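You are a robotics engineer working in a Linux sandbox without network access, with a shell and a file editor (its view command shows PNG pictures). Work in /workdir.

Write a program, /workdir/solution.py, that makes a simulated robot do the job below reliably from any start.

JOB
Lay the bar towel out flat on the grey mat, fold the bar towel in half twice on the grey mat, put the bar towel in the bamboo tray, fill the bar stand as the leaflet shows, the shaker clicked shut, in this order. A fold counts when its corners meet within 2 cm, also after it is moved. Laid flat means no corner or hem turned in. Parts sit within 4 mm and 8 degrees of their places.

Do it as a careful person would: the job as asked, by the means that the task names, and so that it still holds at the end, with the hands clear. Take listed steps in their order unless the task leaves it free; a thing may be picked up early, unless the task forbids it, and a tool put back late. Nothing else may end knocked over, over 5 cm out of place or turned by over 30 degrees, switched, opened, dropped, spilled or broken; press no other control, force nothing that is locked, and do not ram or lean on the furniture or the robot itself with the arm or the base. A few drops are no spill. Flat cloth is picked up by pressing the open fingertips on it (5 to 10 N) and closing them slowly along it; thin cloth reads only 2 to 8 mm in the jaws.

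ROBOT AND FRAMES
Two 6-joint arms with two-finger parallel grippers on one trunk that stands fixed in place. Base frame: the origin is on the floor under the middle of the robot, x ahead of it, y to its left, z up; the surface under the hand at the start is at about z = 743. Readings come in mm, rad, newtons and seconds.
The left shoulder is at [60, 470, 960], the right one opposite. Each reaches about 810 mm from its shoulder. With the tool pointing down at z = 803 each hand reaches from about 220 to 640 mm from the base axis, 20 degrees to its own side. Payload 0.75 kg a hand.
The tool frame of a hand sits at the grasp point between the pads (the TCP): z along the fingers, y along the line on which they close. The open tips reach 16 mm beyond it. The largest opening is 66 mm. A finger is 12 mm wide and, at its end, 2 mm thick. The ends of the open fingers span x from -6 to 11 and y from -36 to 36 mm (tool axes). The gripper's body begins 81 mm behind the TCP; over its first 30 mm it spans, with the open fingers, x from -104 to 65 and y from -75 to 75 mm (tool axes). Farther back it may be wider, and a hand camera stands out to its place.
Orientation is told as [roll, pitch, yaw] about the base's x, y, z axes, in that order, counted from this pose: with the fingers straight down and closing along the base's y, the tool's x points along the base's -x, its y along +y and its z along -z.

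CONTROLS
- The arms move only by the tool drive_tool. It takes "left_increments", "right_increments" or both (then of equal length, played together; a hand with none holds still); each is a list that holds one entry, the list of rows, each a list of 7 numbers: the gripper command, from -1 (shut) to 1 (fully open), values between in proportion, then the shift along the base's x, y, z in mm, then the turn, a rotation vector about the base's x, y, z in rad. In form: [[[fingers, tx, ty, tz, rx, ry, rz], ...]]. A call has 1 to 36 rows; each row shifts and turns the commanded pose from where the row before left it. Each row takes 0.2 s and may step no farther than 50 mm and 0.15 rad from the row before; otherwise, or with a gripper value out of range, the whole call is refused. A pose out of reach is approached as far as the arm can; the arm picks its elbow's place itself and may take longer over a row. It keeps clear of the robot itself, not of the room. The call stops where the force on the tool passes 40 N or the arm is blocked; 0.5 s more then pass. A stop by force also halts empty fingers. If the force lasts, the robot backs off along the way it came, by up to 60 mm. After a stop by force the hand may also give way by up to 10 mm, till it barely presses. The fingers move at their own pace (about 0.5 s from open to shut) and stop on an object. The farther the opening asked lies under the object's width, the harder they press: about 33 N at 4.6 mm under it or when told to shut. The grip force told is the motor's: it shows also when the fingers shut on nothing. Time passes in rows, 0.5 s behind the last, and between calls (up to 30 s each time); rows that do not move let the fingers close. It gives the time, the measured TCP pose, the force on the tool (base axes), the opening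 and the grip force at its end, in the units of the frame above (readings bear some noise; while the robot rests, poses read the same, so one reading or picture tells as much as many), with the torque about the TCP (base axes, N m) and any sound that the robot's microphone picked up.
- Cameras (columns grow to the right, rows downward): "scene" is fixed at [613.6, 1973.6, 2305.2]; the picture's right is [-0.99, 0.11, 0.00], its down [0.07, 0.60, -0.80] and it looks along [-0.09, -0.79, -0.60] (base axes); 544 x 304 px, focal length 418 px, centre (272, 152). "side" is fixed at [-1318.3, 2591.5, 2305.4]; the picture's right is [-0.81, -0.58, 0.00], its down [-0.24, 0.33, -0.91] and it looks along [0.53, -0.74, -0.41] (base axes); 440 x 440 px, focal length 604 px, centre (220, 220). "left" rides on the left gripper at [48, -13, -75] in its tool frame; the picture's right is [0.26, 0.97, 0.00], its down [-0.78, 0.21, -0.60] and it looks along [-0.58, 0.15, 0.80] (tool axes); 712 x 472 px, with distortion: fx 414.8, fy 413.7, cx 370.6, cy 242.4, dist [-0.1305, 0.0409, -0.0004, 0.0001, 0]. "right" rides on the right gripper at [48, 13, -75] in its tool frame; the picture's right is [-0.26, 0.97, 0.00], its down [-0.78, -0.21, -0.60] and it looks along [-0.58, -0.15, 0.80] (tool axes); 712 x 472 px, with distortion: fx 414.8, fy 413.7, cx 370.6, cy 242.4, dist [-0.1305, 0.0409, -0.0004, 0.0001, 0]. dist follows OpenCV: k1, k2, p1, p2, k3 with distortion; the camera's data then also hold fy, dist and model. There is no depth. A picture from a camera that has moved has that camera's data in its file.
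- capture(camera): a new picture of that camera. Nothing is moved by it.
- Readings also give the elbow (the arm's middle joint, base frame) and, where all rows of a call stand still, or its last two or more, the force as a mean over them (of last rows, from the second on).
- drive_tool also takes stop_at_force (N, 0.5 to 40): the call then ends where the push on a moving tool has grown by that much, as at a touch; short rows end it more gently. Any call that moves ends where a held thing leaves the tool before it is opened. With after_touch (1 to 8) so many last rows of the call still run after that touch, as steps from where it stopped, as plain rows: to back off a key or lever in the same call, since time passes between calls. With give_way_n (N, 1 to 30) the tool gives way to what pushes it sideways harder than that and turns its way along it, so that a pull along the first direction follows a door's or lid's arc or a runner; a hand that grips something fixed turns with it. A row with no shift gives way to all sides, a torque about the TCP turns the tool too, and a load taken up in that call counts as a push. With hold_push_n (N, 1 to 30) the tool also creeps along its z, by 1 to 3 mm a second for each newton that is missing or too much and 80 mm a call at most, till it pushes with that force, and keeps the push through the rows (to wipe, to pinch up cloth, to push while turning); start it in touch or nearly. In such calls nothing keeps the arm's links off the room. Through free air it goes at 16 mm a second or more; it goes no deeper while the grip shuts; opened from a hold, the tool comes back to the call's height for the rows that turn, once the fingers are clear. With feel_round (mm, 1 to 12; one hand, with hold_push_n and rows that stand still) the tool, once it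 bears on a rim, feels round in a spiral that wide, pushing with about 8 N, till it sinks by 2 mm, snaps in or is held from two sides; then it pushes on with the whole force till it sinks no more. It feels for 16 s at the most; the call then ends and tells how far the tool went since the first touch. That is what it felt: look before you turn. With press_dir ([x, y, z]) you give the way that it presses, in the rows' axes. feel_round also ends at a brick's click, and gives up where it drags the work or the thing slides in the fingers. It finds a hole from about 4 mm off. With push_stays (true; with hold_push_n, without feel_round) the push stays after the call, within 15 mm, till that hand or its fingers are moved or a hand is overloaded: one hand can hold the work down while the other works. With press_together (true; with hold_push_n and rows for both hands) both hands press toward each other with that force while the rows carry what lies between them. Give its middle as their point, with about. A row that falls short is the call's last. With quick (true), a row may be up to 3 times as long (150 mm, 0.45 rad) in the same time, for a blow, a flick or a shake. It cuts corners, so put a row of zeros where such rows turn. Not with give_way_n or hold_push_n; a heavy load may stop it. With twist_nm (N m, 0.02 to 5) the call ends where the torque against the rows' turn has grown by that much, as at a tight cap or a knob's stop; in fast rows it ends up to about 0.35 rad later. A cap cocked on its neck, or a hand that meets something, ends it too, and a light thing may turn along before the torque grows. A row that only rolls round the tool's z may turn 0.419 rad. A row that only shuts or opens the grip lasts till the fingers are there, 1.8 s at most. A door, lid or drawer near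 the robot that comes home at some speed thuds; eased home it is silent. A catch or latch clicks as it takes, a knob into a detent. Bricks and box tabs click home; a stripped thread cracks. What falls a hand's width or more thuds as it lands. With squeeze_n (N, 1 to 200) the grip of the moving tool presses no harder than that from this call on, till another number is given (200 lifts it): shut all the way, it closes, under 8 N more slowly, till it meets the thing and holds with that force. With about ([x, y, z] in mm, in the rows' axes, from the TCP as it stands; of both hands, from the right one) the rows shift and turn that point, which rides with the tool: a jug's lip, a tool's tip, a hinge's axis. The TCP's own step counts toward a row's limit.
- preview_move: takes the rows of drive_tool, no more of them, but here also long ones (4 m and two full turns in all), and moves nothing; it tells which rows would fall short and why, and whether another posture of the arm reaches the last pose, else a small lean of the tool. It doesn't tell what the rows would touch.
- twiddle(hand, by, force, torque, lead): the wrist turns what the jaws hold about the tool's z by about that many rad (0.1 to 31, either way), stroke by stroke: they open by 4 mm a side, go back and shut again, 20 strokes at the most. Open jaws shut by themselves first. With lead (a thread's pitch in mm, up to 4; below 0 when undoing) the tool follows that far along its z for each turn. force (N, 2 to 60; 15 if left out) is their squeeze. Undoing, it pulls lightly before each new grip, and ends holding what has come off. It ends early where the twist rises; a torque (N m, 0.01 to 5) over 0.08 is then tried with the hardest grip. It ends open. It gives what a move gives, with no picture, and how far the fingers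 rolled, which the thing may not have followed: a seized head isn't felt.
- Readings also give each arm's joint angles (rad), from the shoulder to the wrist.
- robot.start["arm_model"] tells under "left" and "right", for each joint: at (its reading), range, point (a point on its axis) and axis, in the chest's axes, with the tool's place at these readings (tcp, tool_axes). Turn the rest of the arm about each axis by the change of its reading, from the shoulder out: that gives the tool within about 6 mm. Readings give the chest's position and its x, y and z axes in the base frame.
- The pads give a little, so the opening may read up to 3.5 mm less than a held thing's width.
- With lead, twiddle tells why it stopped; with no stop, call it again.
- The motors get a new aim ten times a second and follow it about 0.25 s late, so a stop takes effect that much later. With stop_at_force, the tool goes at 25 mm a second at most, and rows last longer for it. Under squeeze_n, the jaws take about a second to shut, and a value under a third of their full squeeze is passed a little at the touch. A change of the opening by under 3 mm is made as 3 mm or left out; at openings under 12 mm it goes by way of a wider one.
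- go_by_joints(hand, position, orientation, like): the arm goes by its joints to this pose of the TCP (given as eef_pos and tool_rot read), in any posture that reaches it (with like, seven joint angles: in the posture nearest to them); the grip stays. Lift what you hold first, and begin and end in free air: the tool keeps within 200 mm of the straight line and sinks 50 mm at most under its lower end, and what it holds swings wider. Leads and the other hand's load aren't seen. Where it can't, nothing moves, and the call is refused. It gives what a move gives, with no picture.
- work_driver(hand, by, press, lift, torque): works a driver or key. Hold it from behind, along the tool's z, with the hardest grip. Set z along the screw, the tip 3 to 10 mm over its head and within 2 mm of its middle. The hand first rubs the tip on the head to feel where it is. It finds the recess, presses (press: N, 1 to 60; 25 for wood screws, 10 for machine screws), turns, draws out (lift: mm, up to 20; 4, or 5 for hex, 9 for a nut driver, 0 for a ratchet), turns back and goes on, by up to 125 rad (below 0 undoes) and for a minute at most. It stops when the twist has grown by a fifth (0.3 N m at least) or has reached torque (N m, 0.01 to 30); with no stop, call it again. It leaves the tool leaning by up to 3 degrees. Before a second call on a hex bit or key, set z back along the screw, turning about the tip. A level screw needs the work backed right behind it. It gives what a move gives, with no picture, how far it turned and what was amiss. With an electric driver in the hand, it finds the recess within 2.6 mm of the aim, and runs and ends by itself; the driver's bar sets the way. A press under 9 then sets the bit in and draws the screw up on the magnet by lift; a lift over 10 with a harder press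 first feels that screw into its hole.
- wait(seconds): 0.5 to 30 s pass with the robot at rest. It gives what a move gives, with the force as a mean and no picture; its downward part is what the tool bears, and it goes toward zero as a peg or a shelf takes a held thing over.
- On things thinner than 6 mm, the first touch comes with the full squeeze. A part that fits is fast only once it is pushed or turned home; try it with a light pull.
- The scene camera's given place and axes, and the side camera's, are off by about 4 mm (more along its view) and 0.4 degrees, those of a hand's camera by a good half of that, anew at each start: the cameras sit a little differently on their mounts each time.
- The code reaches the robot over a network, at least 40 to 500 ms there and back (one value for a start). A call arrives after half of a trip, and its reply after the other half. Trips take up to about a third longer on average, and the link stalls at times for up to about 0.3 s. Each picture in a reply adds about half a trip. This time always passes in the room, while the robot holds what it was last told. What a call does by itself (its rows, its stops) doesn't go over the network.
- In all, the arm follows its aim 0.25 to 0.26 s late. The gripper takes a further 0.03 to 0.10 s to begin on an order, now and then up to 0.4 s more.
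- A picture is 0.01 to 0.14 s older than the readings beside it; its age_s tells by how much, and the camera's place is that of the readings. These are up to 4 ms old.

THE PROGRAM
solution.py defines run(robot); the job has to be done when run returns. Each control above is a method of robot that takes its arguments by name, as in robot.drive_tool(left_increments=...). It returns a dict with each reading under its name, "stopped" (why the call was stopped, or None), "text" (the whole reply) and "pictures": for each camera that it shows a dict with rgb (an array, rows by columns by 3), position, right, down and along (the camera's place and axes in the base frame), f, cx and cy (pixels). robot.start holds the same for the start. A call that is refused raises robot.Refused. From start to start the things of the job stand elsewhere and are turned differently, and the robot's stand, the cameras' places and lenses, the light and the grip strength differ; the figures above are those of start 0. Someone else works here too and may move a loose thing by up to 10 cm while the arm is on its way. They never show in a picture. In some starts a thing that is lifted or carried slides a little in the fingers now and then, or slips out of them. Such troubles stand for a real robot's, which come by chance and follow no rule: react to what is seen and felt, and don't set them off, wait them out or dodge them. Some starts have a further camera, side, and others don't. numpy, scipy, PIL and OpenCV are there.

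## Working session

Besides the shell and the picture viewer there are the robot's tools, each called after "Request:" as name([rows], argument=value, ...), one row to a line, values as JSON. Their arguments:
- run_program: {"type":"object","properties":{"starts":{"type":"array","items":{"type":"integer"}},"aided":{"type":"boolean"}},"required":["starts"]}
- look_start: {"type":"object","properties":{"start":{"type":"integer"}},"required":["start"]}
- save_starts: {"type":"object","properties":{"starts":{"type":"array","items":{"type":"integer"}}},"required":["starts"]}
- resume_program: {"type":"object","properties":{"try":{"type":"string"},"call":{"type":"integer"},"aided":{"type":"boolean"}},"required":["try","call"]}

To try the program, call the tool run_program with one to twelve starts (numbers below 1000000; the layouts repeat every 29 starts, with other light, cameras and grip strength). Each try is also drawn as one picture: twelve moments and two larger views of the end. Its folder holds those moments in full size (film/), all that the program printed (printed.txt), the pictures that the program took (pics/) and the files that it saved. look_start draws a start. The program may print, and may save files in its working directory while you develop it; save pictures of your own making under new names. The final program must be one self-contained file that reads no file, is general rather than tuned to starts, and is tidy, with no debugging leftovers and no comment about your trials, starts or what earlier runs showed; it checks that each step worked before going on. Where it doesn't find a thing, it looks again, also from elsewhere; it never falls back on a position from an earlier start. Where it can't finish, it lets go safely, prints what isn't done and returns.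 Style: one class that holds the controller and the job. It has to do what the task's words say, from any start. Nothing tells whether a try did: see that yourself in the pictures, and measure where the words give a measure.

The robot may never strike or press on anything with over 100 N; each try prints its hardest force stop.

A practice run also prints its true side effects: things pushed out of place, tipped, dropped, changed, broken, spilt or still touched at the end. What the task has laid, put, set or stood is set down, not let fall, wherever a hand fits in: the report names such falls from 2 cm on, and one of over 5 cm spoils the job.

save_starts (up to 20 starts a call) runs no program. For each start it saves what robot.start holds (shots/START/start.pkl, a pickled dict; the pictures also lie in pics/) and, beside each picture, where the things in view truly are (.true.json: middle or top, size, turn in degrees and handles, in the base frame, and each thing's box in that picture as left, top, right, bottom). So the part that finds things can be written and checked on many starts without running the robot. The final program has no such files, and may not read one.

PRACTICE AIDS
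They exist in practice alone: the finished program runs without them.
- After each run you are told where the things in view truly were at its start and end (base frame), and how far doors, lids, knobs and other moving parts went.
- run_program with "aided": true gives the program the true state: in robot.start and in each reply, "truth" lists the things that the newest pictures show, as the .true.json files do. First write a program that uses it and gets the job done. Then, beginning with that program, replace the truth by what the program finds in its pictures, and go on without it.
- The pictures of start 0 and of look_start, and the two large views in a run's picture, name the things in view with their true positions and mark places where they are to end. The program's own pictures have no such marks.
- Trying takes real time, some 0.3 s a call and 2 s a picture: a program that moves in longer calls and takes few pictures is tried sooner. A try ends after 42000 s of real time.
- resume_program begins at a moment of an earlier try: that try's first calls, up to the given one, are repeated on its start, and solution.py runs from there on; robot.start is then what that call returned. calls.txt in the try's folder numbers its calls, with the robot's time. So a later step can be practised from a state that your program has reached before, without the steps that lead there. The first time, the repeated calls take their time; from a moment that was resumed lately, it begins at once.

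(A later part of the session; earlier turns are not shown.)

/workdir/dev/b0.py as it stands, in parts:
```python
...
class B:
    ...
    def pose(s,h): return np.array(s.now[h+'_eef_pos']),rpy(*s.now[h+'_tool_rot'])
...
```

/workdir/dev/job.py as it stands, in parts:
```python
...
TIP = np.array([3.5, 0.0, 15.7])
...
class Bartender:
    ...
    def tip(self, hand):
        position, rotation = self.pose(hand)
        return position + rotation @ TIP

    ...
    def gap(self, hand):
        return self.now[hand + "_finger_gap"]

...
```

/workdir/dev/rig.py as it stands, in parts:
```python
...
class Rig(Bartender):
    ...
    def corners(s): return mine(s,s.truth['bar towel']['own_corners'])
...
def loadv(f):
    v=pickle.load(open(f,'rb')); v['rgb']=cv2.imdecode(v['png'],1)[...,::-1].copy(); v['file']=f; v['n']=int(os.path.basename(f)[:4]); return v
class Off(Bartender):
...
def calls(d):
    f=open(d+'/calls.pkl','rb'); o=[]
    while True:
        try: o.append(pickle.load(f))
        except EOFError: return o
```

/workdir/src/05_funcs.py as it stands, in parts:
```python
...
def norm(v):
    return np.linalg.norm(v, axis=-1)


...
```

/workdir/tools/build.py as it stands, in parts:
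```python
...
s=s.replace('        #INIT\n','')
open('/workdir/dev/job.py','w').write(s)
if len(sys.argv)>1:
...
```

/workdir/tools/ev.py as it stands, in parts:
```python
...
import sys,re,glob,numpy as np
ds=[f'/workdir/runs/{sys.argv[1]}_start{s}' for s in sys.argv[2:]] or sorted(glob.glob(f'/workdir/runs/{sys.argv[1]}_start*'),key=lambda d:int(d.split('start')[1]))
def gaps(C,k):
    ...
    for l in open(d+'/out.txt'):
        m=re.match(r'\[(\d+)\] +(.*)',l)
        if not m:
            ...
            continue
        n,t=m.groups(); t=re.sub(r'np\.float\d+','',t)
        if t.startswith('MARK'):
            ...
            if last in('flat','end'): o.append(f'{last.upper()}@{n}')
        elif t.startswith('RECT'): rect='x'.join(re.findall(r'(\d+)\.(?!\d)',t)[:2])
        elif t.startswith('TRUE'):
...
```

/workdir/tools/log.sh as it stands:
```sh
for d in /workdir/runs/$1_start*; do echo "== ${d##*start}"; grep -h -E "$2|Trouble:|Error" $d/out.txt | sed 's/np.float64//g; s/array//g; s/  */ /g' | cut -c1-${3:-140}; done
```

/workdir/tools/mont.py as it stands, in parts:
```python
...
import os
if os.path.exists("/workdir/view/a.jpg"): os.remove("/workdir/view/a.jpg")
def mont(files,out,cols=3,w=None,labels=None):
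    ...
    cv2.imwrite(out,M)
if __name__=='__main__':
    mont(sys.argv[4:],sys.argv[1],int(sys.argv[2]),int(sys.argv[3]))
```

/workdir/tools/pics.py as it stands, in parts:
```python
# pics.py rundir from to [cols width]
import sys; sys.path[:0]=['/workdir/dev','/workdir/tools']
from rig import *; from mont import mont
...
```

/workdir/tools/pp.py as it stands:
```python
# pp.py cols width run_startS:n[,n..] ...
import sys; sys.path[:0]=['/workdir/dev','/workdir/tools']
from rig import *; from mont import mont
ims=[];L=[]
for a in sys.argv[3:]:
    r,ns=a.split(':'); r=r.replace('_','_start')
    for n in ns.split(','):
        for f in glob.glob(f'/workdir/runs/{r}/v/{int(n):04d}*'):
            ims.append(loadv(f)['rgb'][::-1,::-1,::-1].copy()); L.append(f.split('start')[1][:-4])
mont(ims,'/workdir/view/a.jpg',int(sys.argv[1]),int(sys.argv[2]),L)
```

Request:
run_program(starts=[31,34,35,36,38,40], aided=true)

```text
start 31: the program ran to its end; ended at 1818 s after 1033 calls; force stops 3, the hardest at 47 N; side effects: none; picture: runs/060_start31/film.png
truly, at the start (base frame, mm): bar towel middle [650.0, -303.0, 761.0], its own corners [[672.0, -366.0, 741.0], [760.0, -320.0, 753.0], [725.0, -247.0, 741.0], [558.0, -358.0, 741.0]], 18% lying open; grey mat top [456.0, 20.0, 743.0], turned -90.0 degrees; towel tray top [409.0, -406.0, 746.0], turned -90.0 degrees; bamboo bar stand middle [585.0, 359.0, 755.0], turned -103.0 degrees; gold shaker tin middle [473.0, 456.0, 790.0], turned 80.0 degrees; gold jigger middle [283.0, 460.0, 777.0], turned -109.0 degrees; small bitters bottle middle [424.0, 367.0, 785.0], turned -136.0 degrees; wooden muddler middle [399.0, 477.0, 802.0], turned -111.0 degrees; gold strainer dome middle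 [332.0, 303.0, 764.0], turned 111.0 degrees; gold shaker cap middle [343.0, 389.0, 751.0], turned 114.0 degrees; bamboo tray middle [409.0, -406.0, 751.0], turned -90.0 degrees
truly, at the end (base frame, mm): bar towel middle [402.0, 2.0, 756.0], its own corners [[293.0, 185.0, 757.0], [508.0, 169.0, 759.0], [538.0, -174.0, 744.0], [283.0, -158.0, 749.0]], 86% lying open; grey mat top [456.0, 20.0, 743.0], turned -90.0 degrees; towel tray top [439.0, -22.0, 749.0], turned 137.0 degrees; bamboo bar stand middle [585.0, 359.0, 755.0], turned -103.0 degrees; gold shaker tin middle [473.0, 456.0, 790.0], turned 80.0 degrees; gold jigger middle [283.0, 460.0, 777.0], turned -109.0 degrees; small bitters bottle middle [424.0, 367.0, 785.0], turned -136.0 degrees; wooden muddler middle [399.0, 477.0, 802.0], turned -111.0 degrees; gold strainer dome middle [312.0, 342.0, 764.0], turned 111.0 degrees; gold shaker cap middle [343.0, 389.0, 751.0], turned 114.0 degrees; bamboo tray middle [439.0, -22.0, 754.0], turned 137.0 degrees

start 34: the program ran to its end; ended at 1453 s after 758 calls; force stops 0; side effects: bs jigger on the floor; picture: runs/060_start34/film.png
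truly, at the start (base frame, mm): bar towel middle [648.0, -414.0, 763.0], its own corners [[668.0, -487.0, 741.0], [753.0, -436.0, 752.0], [682.0, -336.0, 747.0], [584.0, -461.0, 741.0]], 17% lying open; grey mat top [456.0, -30.0, 743.0], turned -90.0 degrees; towel tray top [393.0, -449.0, 746.0], turned -91.0 degrees; bamboo bar stand middle [605.0, 335.0, 755.0], turned 99.0 degrees; gold shaker tin middle [467.0, 451.0, 790.0], turned -12.0 degrees; gold jigger middle [337.0, 256.0, 777.0], turned -60.0 degrees; small bitters bottle middle [395.0, 447.0, 785.0], turned 121.0 degrees; wooden muddler middle [410.0, 381.0, 802.0], turned -84.0 degrees; gold strainer dome middle [499.0, 337.0, 764.0], turned -81.0 degrees; gold shaker cap middle [308.0, 390.0, 751.0], turned 180.0 degrees; bamboo tray middle [393.0, -449.0, 751.0], turned -91.0 degrees
truly, at the end (base frame, mm): bar towel middle [402.0, -28.0, 746.0], its own corners [[451.0, 163.0, 744.0], [459.0, 157.0, 746.0], [463.0, -216.0, 749.0], [463.0, -211.0, 744.0]], 50% lying open; grey mat top [456.0, -30.0, 743.0], turned -90.0 degrees; towel tray top [445.0, 293.0, 780.0], turned -166.0 degrees; bamboo bar stand middle [606.0, 336.0, 755.0], turned 100.0 degrees; gold shaker tin middle [467.0, 451.0, 790.0], turned -12.0 degrees; gold jigger middle [655.0, 374.0, 17.0], turned 121.0 degrees; small bitters bottle middle [393.0, 506.0, 756.0], turned -178.0 degrees; wooden muddler middle [322.0, 416.0, 752.0], turned 41.0 degrees; gold strainer dome middle [508.0, 360.0, 764.0], turned -82.0 degrees; gold shaker cap middle [306.0, 389.0, 751.0], turned 179.0 degrees; bamboo tray middle [444.0, 292.0, 785.0], turned -166.0 degrees

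start 35: the program ran to its end; ended at 1954 s after 1003 calls; force stops 1, the hardest at 50 N; side effects: none; picture: runs/060_start35/film.png
truly, at the start (base frame, mm): bar towel middle [617.0, -292.0, 762.0], its own corners [[663.0, -353.0, 744.0], [723.0, -285.0, 747.0], [682.0, -233.0, 741.0], [563.0, -387.0, 741.0]], 20% lying open; grey mat top [406.0, 20.0, 743.0], turned -90.0 degrees; towel tray top [324.0, -401.0, 746.0], turned -88.0 degrees; bamboo bar stand middle [582.0, 407.0, 755.0], turned -80.0 degrees; gold shaker tin middle [344.0, 326.0, 790.0], turned 48.0 degrees; gold jigger middle [258.0, 311.0, 777.0], turned 94.0 degrees; small bitters bottle middle [446.0, 416.0, 785.0], turned 11.0 degrees; wooden muddler middle [310.0, 413.0, 802.0], turned -106.0 degrees; gold strainer dome middle [389.0, 539.0, 764.0], turned 156.0 degrees; gold shaker cap middle [480.0, 283.0, 751.0], turned 127.0 degrees; bamboo tray middle [324.0, -401.0, 751.0], turned -88.0 degrees; leaflet middle [774.0, 334.0, 873.0], turned -88.0 degrees
truly, at the end (base frame, mm): bar towel middle [405.0, 15.0, 745.0], its own corners [[538.0, 202.0, 744.0], [285.0, 187.0, 757.0], [284.0, -171.0, 744.0], [540.0, -167.0, 744.0]], 99% lying open; grey mat top [406.0, 20.0, 743.0], turned -90.0 degrees; towel tray top [316.0, -404.0, 746.0], turned -86.0 degrees; bamboo bar stand middle [582.0, 407.0, 755.0], turned -80.0 degrees; gold shaker tin middle [344.0, 326.0, 790.0], turned 48.0 degrees; gold jigger middle [258.0, 311.0, 777.0], turned 94.0 degrees; small bitters bottle middle [446.0, 416.0, 785.0], turned 11.0 degrees; wooden muddler middle [310.0, 413.0, 802.0], turned -106.0 degrees; gold strainer dome middle [389.0, 539.0, 764.0],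 turned 156.0 degrees; gold shaker cap middle [480.0, 283.0, 751.0], turned 127.0 degrees; bamboo tray middle [316.0, -404.0, 751.0], turned -86.0 degrees

start 36: the program ran to its end; ended at 2596 s after 1479 calls; force stops 3, the hardest at 59 N; side effects: none; picture: runs/060_start36/film.png
truly, at the start (base frame, mm): bar towel middle [628.0, -363.0, 759.0], its own corners [[649.0, -423.0, 741.0], [735.0, -376.0, 762.0], [731.0, -336.0, 753.0], [536.0, -448.0, 741.0]], 22% lying open; grey mat top [406.0, -30.0, 743.0], turned -90.0 degrees; towel tray top [331.0, -431.0, 746.0], turned -87.0 degrees; bamboo bar stand middle [560.0, 375.0, 755.0], turned -62.0 degrees; gold shaker tin middle [309.0, 459.0, 790.0], turned 8.0 degrees; gold jigger middle [305.0, 235.0, 777.0], turned 109.0 degrees; small bitters bottle middle [520.0, 221.0, 785.0], turned 57.0 degrees; wooden muddler middle [285.0, 357.0, 802.0], turned -82.0 degrees; gold strainer dome middle [362.0, 344.0, 764.0], turned -34.0 degrees; gold shaker cap middle [275.0, 307.0, 751.0], turned -90.0 degrees; bamboo tray middle [331.0, -431.0, 751.0], turned -87.0 degrees
truly, at the end (base frame, mm): bar towel middle [452.0, -163.0, 763.0], its own corners [[511.0, -269.0, 751.0], [279.0, -229.0, 758.0], [450.0, -238.0, 767.0], [463.0, -38.0, 755.0]], 36% lying open; grey mat top [406.0, -30.0, 743.0], turned -90.0 degrees; towel tray top [392.0, -356.0, 748.0], turned -83.0 degrees; bamboo bar stand middle [560.0, 375.0, 755.0], turned -62.0 degrees; gold shaker tin middle [309.0, 459.0, 790.0], turned 8.0 degrees; gold jigger middle [305.0, 235.0, 777.0], turned 109.0 degrees; small bitters bottle middle [520.0, 221.0, 785.0], turned 57.0 degrees; wooden muddler middle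 [285.0, 357.0, 802.0], turned -82.0 degrees; gold strainer dome middle [362.0, 344.0, 764.0], turned -34.0 degrees; gold shaker cap middle [275.0, 307.0, 751.0], turned -90.0 degrees; bamboo tray middle [392.0, -356.0, 753.0], turned -83.0 degrees

start 38: the program ran to its end; ended at 1989 s after 1034 calls; force stops 0; side effects: none; picture: runs/060_start38/film.png
truly, at the start (base frame, mm): bar towel middle [655.0, -443.0, 762.0], its own corners [[687.0, -516.0, 741.0], [755.0, -463.0, 749.0], [722.0, -380.0, 741.0], [576.0, -517.0, 741.0]], 20% lying open; grey mat top [456.0, -30.0, 743.0], turned -90.0 degrees; towel tray top [390.0, -433.0, 746.0], turned -93.0 degrees; bamboo bar stand middle [623.0, 327.0, 755.0], turned -71.0 degrees; gold shaker tin middle [477.0, 483.0, 790.0], turned 171.0 degrees; gold jigger middle [407.0, 300.0, 777.0], turned -139.0 degrees; small bitters bottle middle [298.0, 330.0, 785.0], turned -141.0 degrees; wooden muddler middle [306.0, 410.0, 802.0], turned -61.0 degrees; gold strainer dome middle [427.0, 388.0, 764.0], turned 90.0 degrees; gold shaker cap middle [484.0, 257.0, 751.0], turned 93.0 degrees; bamboo tray middle [390.0, -433.0, 751.0], turned -93.0 degrees
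truly, at the end (base frame, mm): bar towel middle [430.0, -8.0, 745.0], its own corners [[566.0, 178.0, 744.0], [300.0, 168.0, 746.0], [296.0, -194.0, 744.0], [550.0, -175.0, 744.0]], 97% lying open; grey mat top [456.0, -30.0, 743.0], turned -90.0 degrees; towel tray top [390.0, -433.0, 746.0], turned -93.0 degrees; bamboo bar stand middle [623.0, 327.0, 755.0], turned -71.0 degrees; gold shaker tin middle [477.0, 483.0, 790.0], turned 171.0 degrees; gold jigger middle [407.0, 300.0, 777.0], turned -139.0 degrees; small bitters bottle middle [298.0, 330.0, 785.0], turned -141.0 degrees; wooden muddler middle [306.0, 410.0, 802.0], turned -61.0 degrees; gold strainer dome middle [427.0, 388.0, 764.0], turned 90.0 degrees; gold shaker cap middle [484.0, 257.0, 751.0], turned 93.0 degrees; bamboo tray middle [390.0, -433.0, 751.0], turned -93.0 degrees

start 40: the program ran to its end; ended at 2271 s after 1334 calls; force stops 2, the hardest at 40 N; side effects: none; picture: runs/060_start40/film.png
truly, at the start (base frame, mm): bar towel middle [650.0, -357.0, 762.0], its own corners [[675.0, -433.0, 741.0], [757.0, -393.0, 748.0], [674.0, -303.0, 741.0], [595.0, -428.0, 741.0]], 18% lying open; grey mat top [456.0, -30.0, 743.0], turned -90.0 degrees; towel tray top [388.0, -423.0, 746.0], turned -95.0 degrees; bamboo bar stand middle [594.0, 351.0, 755.0], turned -60.0 degrees; gold shaker tin middle [416.0, 327.0, 790.0], turned 157.0 degrees; gold jigger middle [312.0, 456.0, 777.0], turned 147.0 degrees; small bitters bottle middle [401.0, 407.0, 785.0], turned -33.0 degrees; wooden muddler middle [285.0, 332.0, 802.0], turned -114.0 degrees; gold strainer dome middle [419.0, 497.0, 764.0], turned 111.0 degrees; gold shaker cap middle [416.0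, 228.0, 751.0], turned -117.0 degrees; bamboo tray middle [388.0, -423.0, 751.0], turned -95.0 degrees
truly, at the end (base frame, mm): bar towel middle [401.0, -25.0, 747.0], its own corners [[481.0, 153.0, 744.0], [301.0, 101.0, 744.0], [300.0, -233.0, 744.0], [567.0, -176.0, 755.0]], 86% lying open; grey mat top [456.0, -30.0, 743.0], turned -90.0 degrees; towel tray top [510.0, -373.0, 748.0], turned -91.0 degrees; bamboo bar stand middle [594.0, 351.0, 755.0], turned -60.0 degrees; gold shaker tin middle [416.0, 327.0, 790.0], turned 157.0 degrees; gold jigger middle [312.0, 456.0, 777.0], turned 147.0 degrees; small bitters bottle middle [401.0, 407.0, 785.0], turned -33.0 degrees; wooden muddler middle [285.0, 332.0, 802.0], turned -114.0 degrees; gold strainer dome middle [419.0, 497.0, 764.0], turned 111.0 degrees; gold shaker cap middle [416.0, 228.0, 751.0], turned -117.0 degrees; bamboo tray middle [510.0, -373.0, 753.0], turned -91.0 degrees
```

```bash
cd /workdir; python3 tools/ev.py 060
```

```text
31: A t t t W lay@125(211x320 z25) A t W lay@171(275x369 z8) FLAT@179 f1@190(133x368 d8) L1.5! L2.5! L2.2! L2.4 f2@246(144x187 d175) !246:corners of folded towel do not meet| A t W lay@301(265x331 z14) [15,75,77,81] far lay@331(271x368 z7) [81,12,79,81] far lay@361(271x372 z6) FLAT@369 f1@380(130x371 d7) L2.4! L2.7! L2.4! L2.0 f2@436(132x196 d196) !436:corners of folded towel do not meet| A t !462:towel was not taken by a corner| A t W lay@518(257x325 z13) [11,-1,80,39] far !544:towel is not in left hand| [83,59,56,51] far !564:left hand cannot get at towel| [84,58,61,44] A t W lay@627(275x369 z16) FLAT@635 f1@646(132x368 d13) L2.5! L2.4 f2@678(136x183 d34) !678:corners of folded towel do not meet| A t !704:towel was not taken by a corner| A t W lay@760(251x309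 z20) [68,11,68,61] near lay@790(247x313 z34) [83,46,72,27] near miss lay@829(241x354 z9) [79,49,88,35] near lay@859(240x356 z12) [42,58,86,55] far lay@889(271x358 z12) [81,-18,45,63] near lay@919(271x355 z13) [79,51,40,71] A t miss miss miss W lay@1000(248x338 z14) [-57,59,15,68] near !1027:towel does not lie flat| EXC:raise Trouble("the towel does not lie flat") EXC:job.Trouble: the towel does not lie flat END@1033
34: A t !82:towel was not taken by a corner| A t W lay@138(274x368 z5) FLAT@146 f1@157(133x369 d5) L2.0 f2@177(132x236 d274) !177:corners of folded towel do not meet| A t W lay@232(275x369 z9) FLAT@240 f1@251(138x367 d12) L3.1 f2@271(137x186 d27) !271:corners of folded towel do not meet| A t !297:towel was not taken by a corner| A t !324:towel was not taken by a corner| A t !351:towel was not taken by a corner| A t !378:towel was not taken by a corner| A t !405:towel was not taken by a corner| A t W lay@461(273x359 z14) near lay@491(195x272 z11) A t W lay@538(274x363 z1) [87,78,83,50] near !565:towel does not lie flat| lay@574(265x355 z9) far lay@604(273x365 z16) [68,-8,82,82] far lay@634(271x355 z20) near lay@664(260x339 z8) near miss lay@703(271x362 z10) far lay@733(269x368 z11) FLAT@741 f1@752(133x366 d10) !752:corners of folded towel do not meet| EXC:raise Trouble("the corners of the folded towel do not meet") EXC:job.Trouble: the corners of the folded towel do not meet END@758
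35: A t W lay@111(272x369 z5) FLAT@119 f1@131(137x372 d6) L2.5! L2.5! L8.7! L2.5 f2@187(138x190 d74) !187:corners of folded towel do not meet| A t W lay@244(257x328 z12) [86,26,88,83] far lay@274(269x363 z3) far lay@304(268x369 z12) FLAT@312 f1@323(135x369 d5) L3.1 f2@343(144x176 d37) !343:corners of folded towel do not meet| A t !369:towel was not taken by a corner| A t !396:towel was not taken by a corner| A t !423:towel was not taken by a corner| A t t t W !489:towel is not in left hand| A t t t W lay@563(263x357 z8) far lay@593(272x369 z6) FLAT@601 f1@612(131x370 d8) L2.5 f2@632(136x181 d26) !632:corners of folded towel do not meet| A t !658:towel was not taken by a corner| A t !685:towel was not taken by a corner| A t t t W miss lay@764(191x317 z24) A t !781:towel was not taken by a corner| A t W !822:corner of towel's upper flap is hidden| A t t W lay@885(166x321 z38) A t W miss lay@940(263x334 z20) near lay@970(263x362 z16) [81,-6,81,83] far !997:towel does not lie flat| EXC:raise Trouble("the towel does not lie flat") EXC:job.Trouble: the towel does not lie flat END@1003
36: A t W lay@111(275x368 z8) [81,51,81,84] far miss lay@150(272x369 z18) [48,-21,83,76] far lay@180(272x368 z9) [46,81,87,78] far miss lay@219(265x372 z14) [87,-1,54,77] far lay@249(270x367 z6) FLAT@257 f1@268(136x365 d29) L2.5 f2@288(134x185 d37) tray@307(138x185 d40) OK
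   A t !335:towel was not taken by a corner| A t !362:towel was not taken by a corner| A t t W lay@425(92x357 z29) A t !442:towel was not taken by a corner| A t !470:towel was not taken by a corner| A t W lay@526(274x368 z11) FLAT@534 f1@546(138x364 d7) L2.8 f2@566(134x184 d34) miss miss miss !596:right hand does not get hold of towel| A t !622:towel was not taken by a corner| A t !649:towel was not taken by a corner| A t !676:towel was not taken by a corner| A t !703:towel was not taken by a corner| A t !730:towel was not taken by a corner| A t !757:towel was not taken by a corner| A t !784:towel was not taken by a corner| A t W !836:hands were stopped while they carried towe| [78,82,87,37] near !872:towel is not in left hand| !879:towel does not lie flat| [76,0,79,73] far !898:left hand cannot get at towel| [77,-30,82,73] far !917:left hand cannot get at towel| [77,3,83,71] A t W lay@980(272x351 z16) [74,86,84,49] near lay@1010(275x350 z15) far lay@1040(273x356 z6) [52,59,77,28] near lay@1070(273x353 z10) [78,63,83,51] near lay@1100(269x356 z21) far lay@1130(272x348 z27) [-9,86,87,84] A t W !1181:towel does not lie flat| lay@1190(274x349 z27) [68,86,-22,85] near lay@1220(274x348 z29) [87,80,-21,83] near lay@1250(274x352 z15) [83,82,-22,60] near lay@1280(274x347 z25) [70,73,-22,80] near lay@1310(275x353 z24) [85,82,-8,77] near lay@1340(271x350 z26) [81,85,13,81] A t t t W lay@1408(259x312 z9) [11,87,54,82] near lay@1438(177x271 z24) A miss !1448:towel is not in right hand| A miss !1467:towel is not in right hand| !1473:towel does not lie flat| EXC:raise Trouble("the towel does not lie flat") EXC:job.Trouble: the towel does not lie flat END@1479
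38: A t W lay@111(275x372 z4) FLAT@119 f1@132(140x370 d5) L2.7 f2@152(139x187 d34) !152:corners of folded towel do not meet| A t !178:towel was not taken by a corner| A t !205:towel was not taken by a corner| A t !232:towel was not taken by a corner| A t W lay@288(269x359 z15) [52,81,90,73] far lay@318(270x371 z8) far !328:left hand cannot get at towel| far !347:left hand cannot get at towel| A t W lay@410(275x364 z8) [44,81,79,76] far !437:towel does not lie flat| lay@446(278x374 z10) [-24,81,82,77] far lay@476(272x368 z6) [17,65,86,84] far lay@506(274x373 z9) [-22,79,85,80] far lay@536(267x366 z9) [66,-7,-9,84] near lay@566(272x343 z15) [77,33,84,-42] far lay@596(271x370 z12) [45,84,87,70] A t t t W lay@664(276x366 z10) near lay@694(272x366 z15) [28,74,84,81] far lay@724(269x371 z11) [73,-7,80,83] far !734:left hand cannot get at towel| !740:towel does not lie flat| [77,-8,77,84] far !759:left hand cannot get at towel| [79,-7,81,83] far !778:left hand cannot get at towel| [74,-6,80,82] A t W lay@841(265x330 z12) [86,50,84,78] far !851:left hand cannot get at towel| [85,50,84,78] far !870:left hand cannot get at towel| [86,48,86,78] A t t W lay@941(261x354 z13) [57,77,37,86] far lay@971(270x364 z14) [-9,84,61,80] far lay@1001(268x368 z14) [-13,-10,50,83] far !1028:towel does not lie flat| EXC:raise Trouble("the towel does not lie flat") EXC:job.Trouble: the towel does not lie flat END@1034
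40: A t W lay@111(219x345 z18) A t t W lay@164(275x372 z12) near lay@194(270x365 z12) far miss miss miss !229:left hand does not get hold of towel| [70,86,28,85] near lay@268(271x369 z11) FLAT@276 f1@287(132x370 d11) L2.7 f2@307(137x183 d14) tray@326(136x184 d19) OK
   A t !354:towel was not taken by a corner| A t !381:towel was not taken by a corner| A t !408:towel was not taken by a corner| A miss !428:towel is not in right hand| A miss !447:towel is not in right hand| A t !473:towel was not taken by a corner| A t !500:towel was not taken by a corner| A t !527:towel was not taken by a corner| A t t t !569:towel was not taken by a corner| !576:towel does not lie flat| A t !602:towel was not taken by a corner| A t t t W miss lay@681(245x349 z11) [47,-8,67,78] far lay@711(269x361 z14) near lay@741(238x360 z9) [37,64,63,88] far lay@771(267x366 z17) [-11,85,57,80] far miss !806:towel is not in left hand| [-100,60,-21,83] A miss !834:towel is not in right hand| [-100,58,-40,73] far !853:left hand cannot get at towel| [57,62,-36,71] A miss !880:towel is not in right hand| !886:towel does not lie flat| [-100,-57,-32,71] far !905:left hand cannot get at towel| [-100,-61,-44,71] far !924:left hand cannot get at towel| [-100,-55,-24,71] A miss !951:towel is not in right hand| [-100,-61,-28,75] far !970:left hand cannot get at towel| [-100,-64,-34,76] A miss !997:towel is not in right hand| [-100,-69,-40,74] far !1016:left hand cannot get at towel| [-100,-64,-41,79] A miss !1043:towel is not in right hand| [-100,-15,-36,77] far !1062:left hand cannot get at towel| [-100,-14,-38,77] A miss !1089:towel is not in right hand| !1095:towel does not lie flat| [-100,-27,-37,80] far !1114:left hand cannot get at towel| [-100,-3,-49,80] far !1133:left hand cannot get at towel| [-100,-4,-39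,81] A miss !1160:towel is not in right hand| [-100,-28,-45,79] far !1179:left hand cannot get at towel| [-100,-35,-48,80] A miss !1206:towel is not in right hand| [-100,-35,-43,74] far !1225:left hand cannot get at towel| [-100,-34,-45,79] A !1257:towel is not in right hand| A miss !1276:towel is not in right hand| A t W !1328:towel does not lie flat| EXC:raise Trouble("the towel does not lie flat") EXC:job.Trouble: the towel does not lie flat END@1334
```

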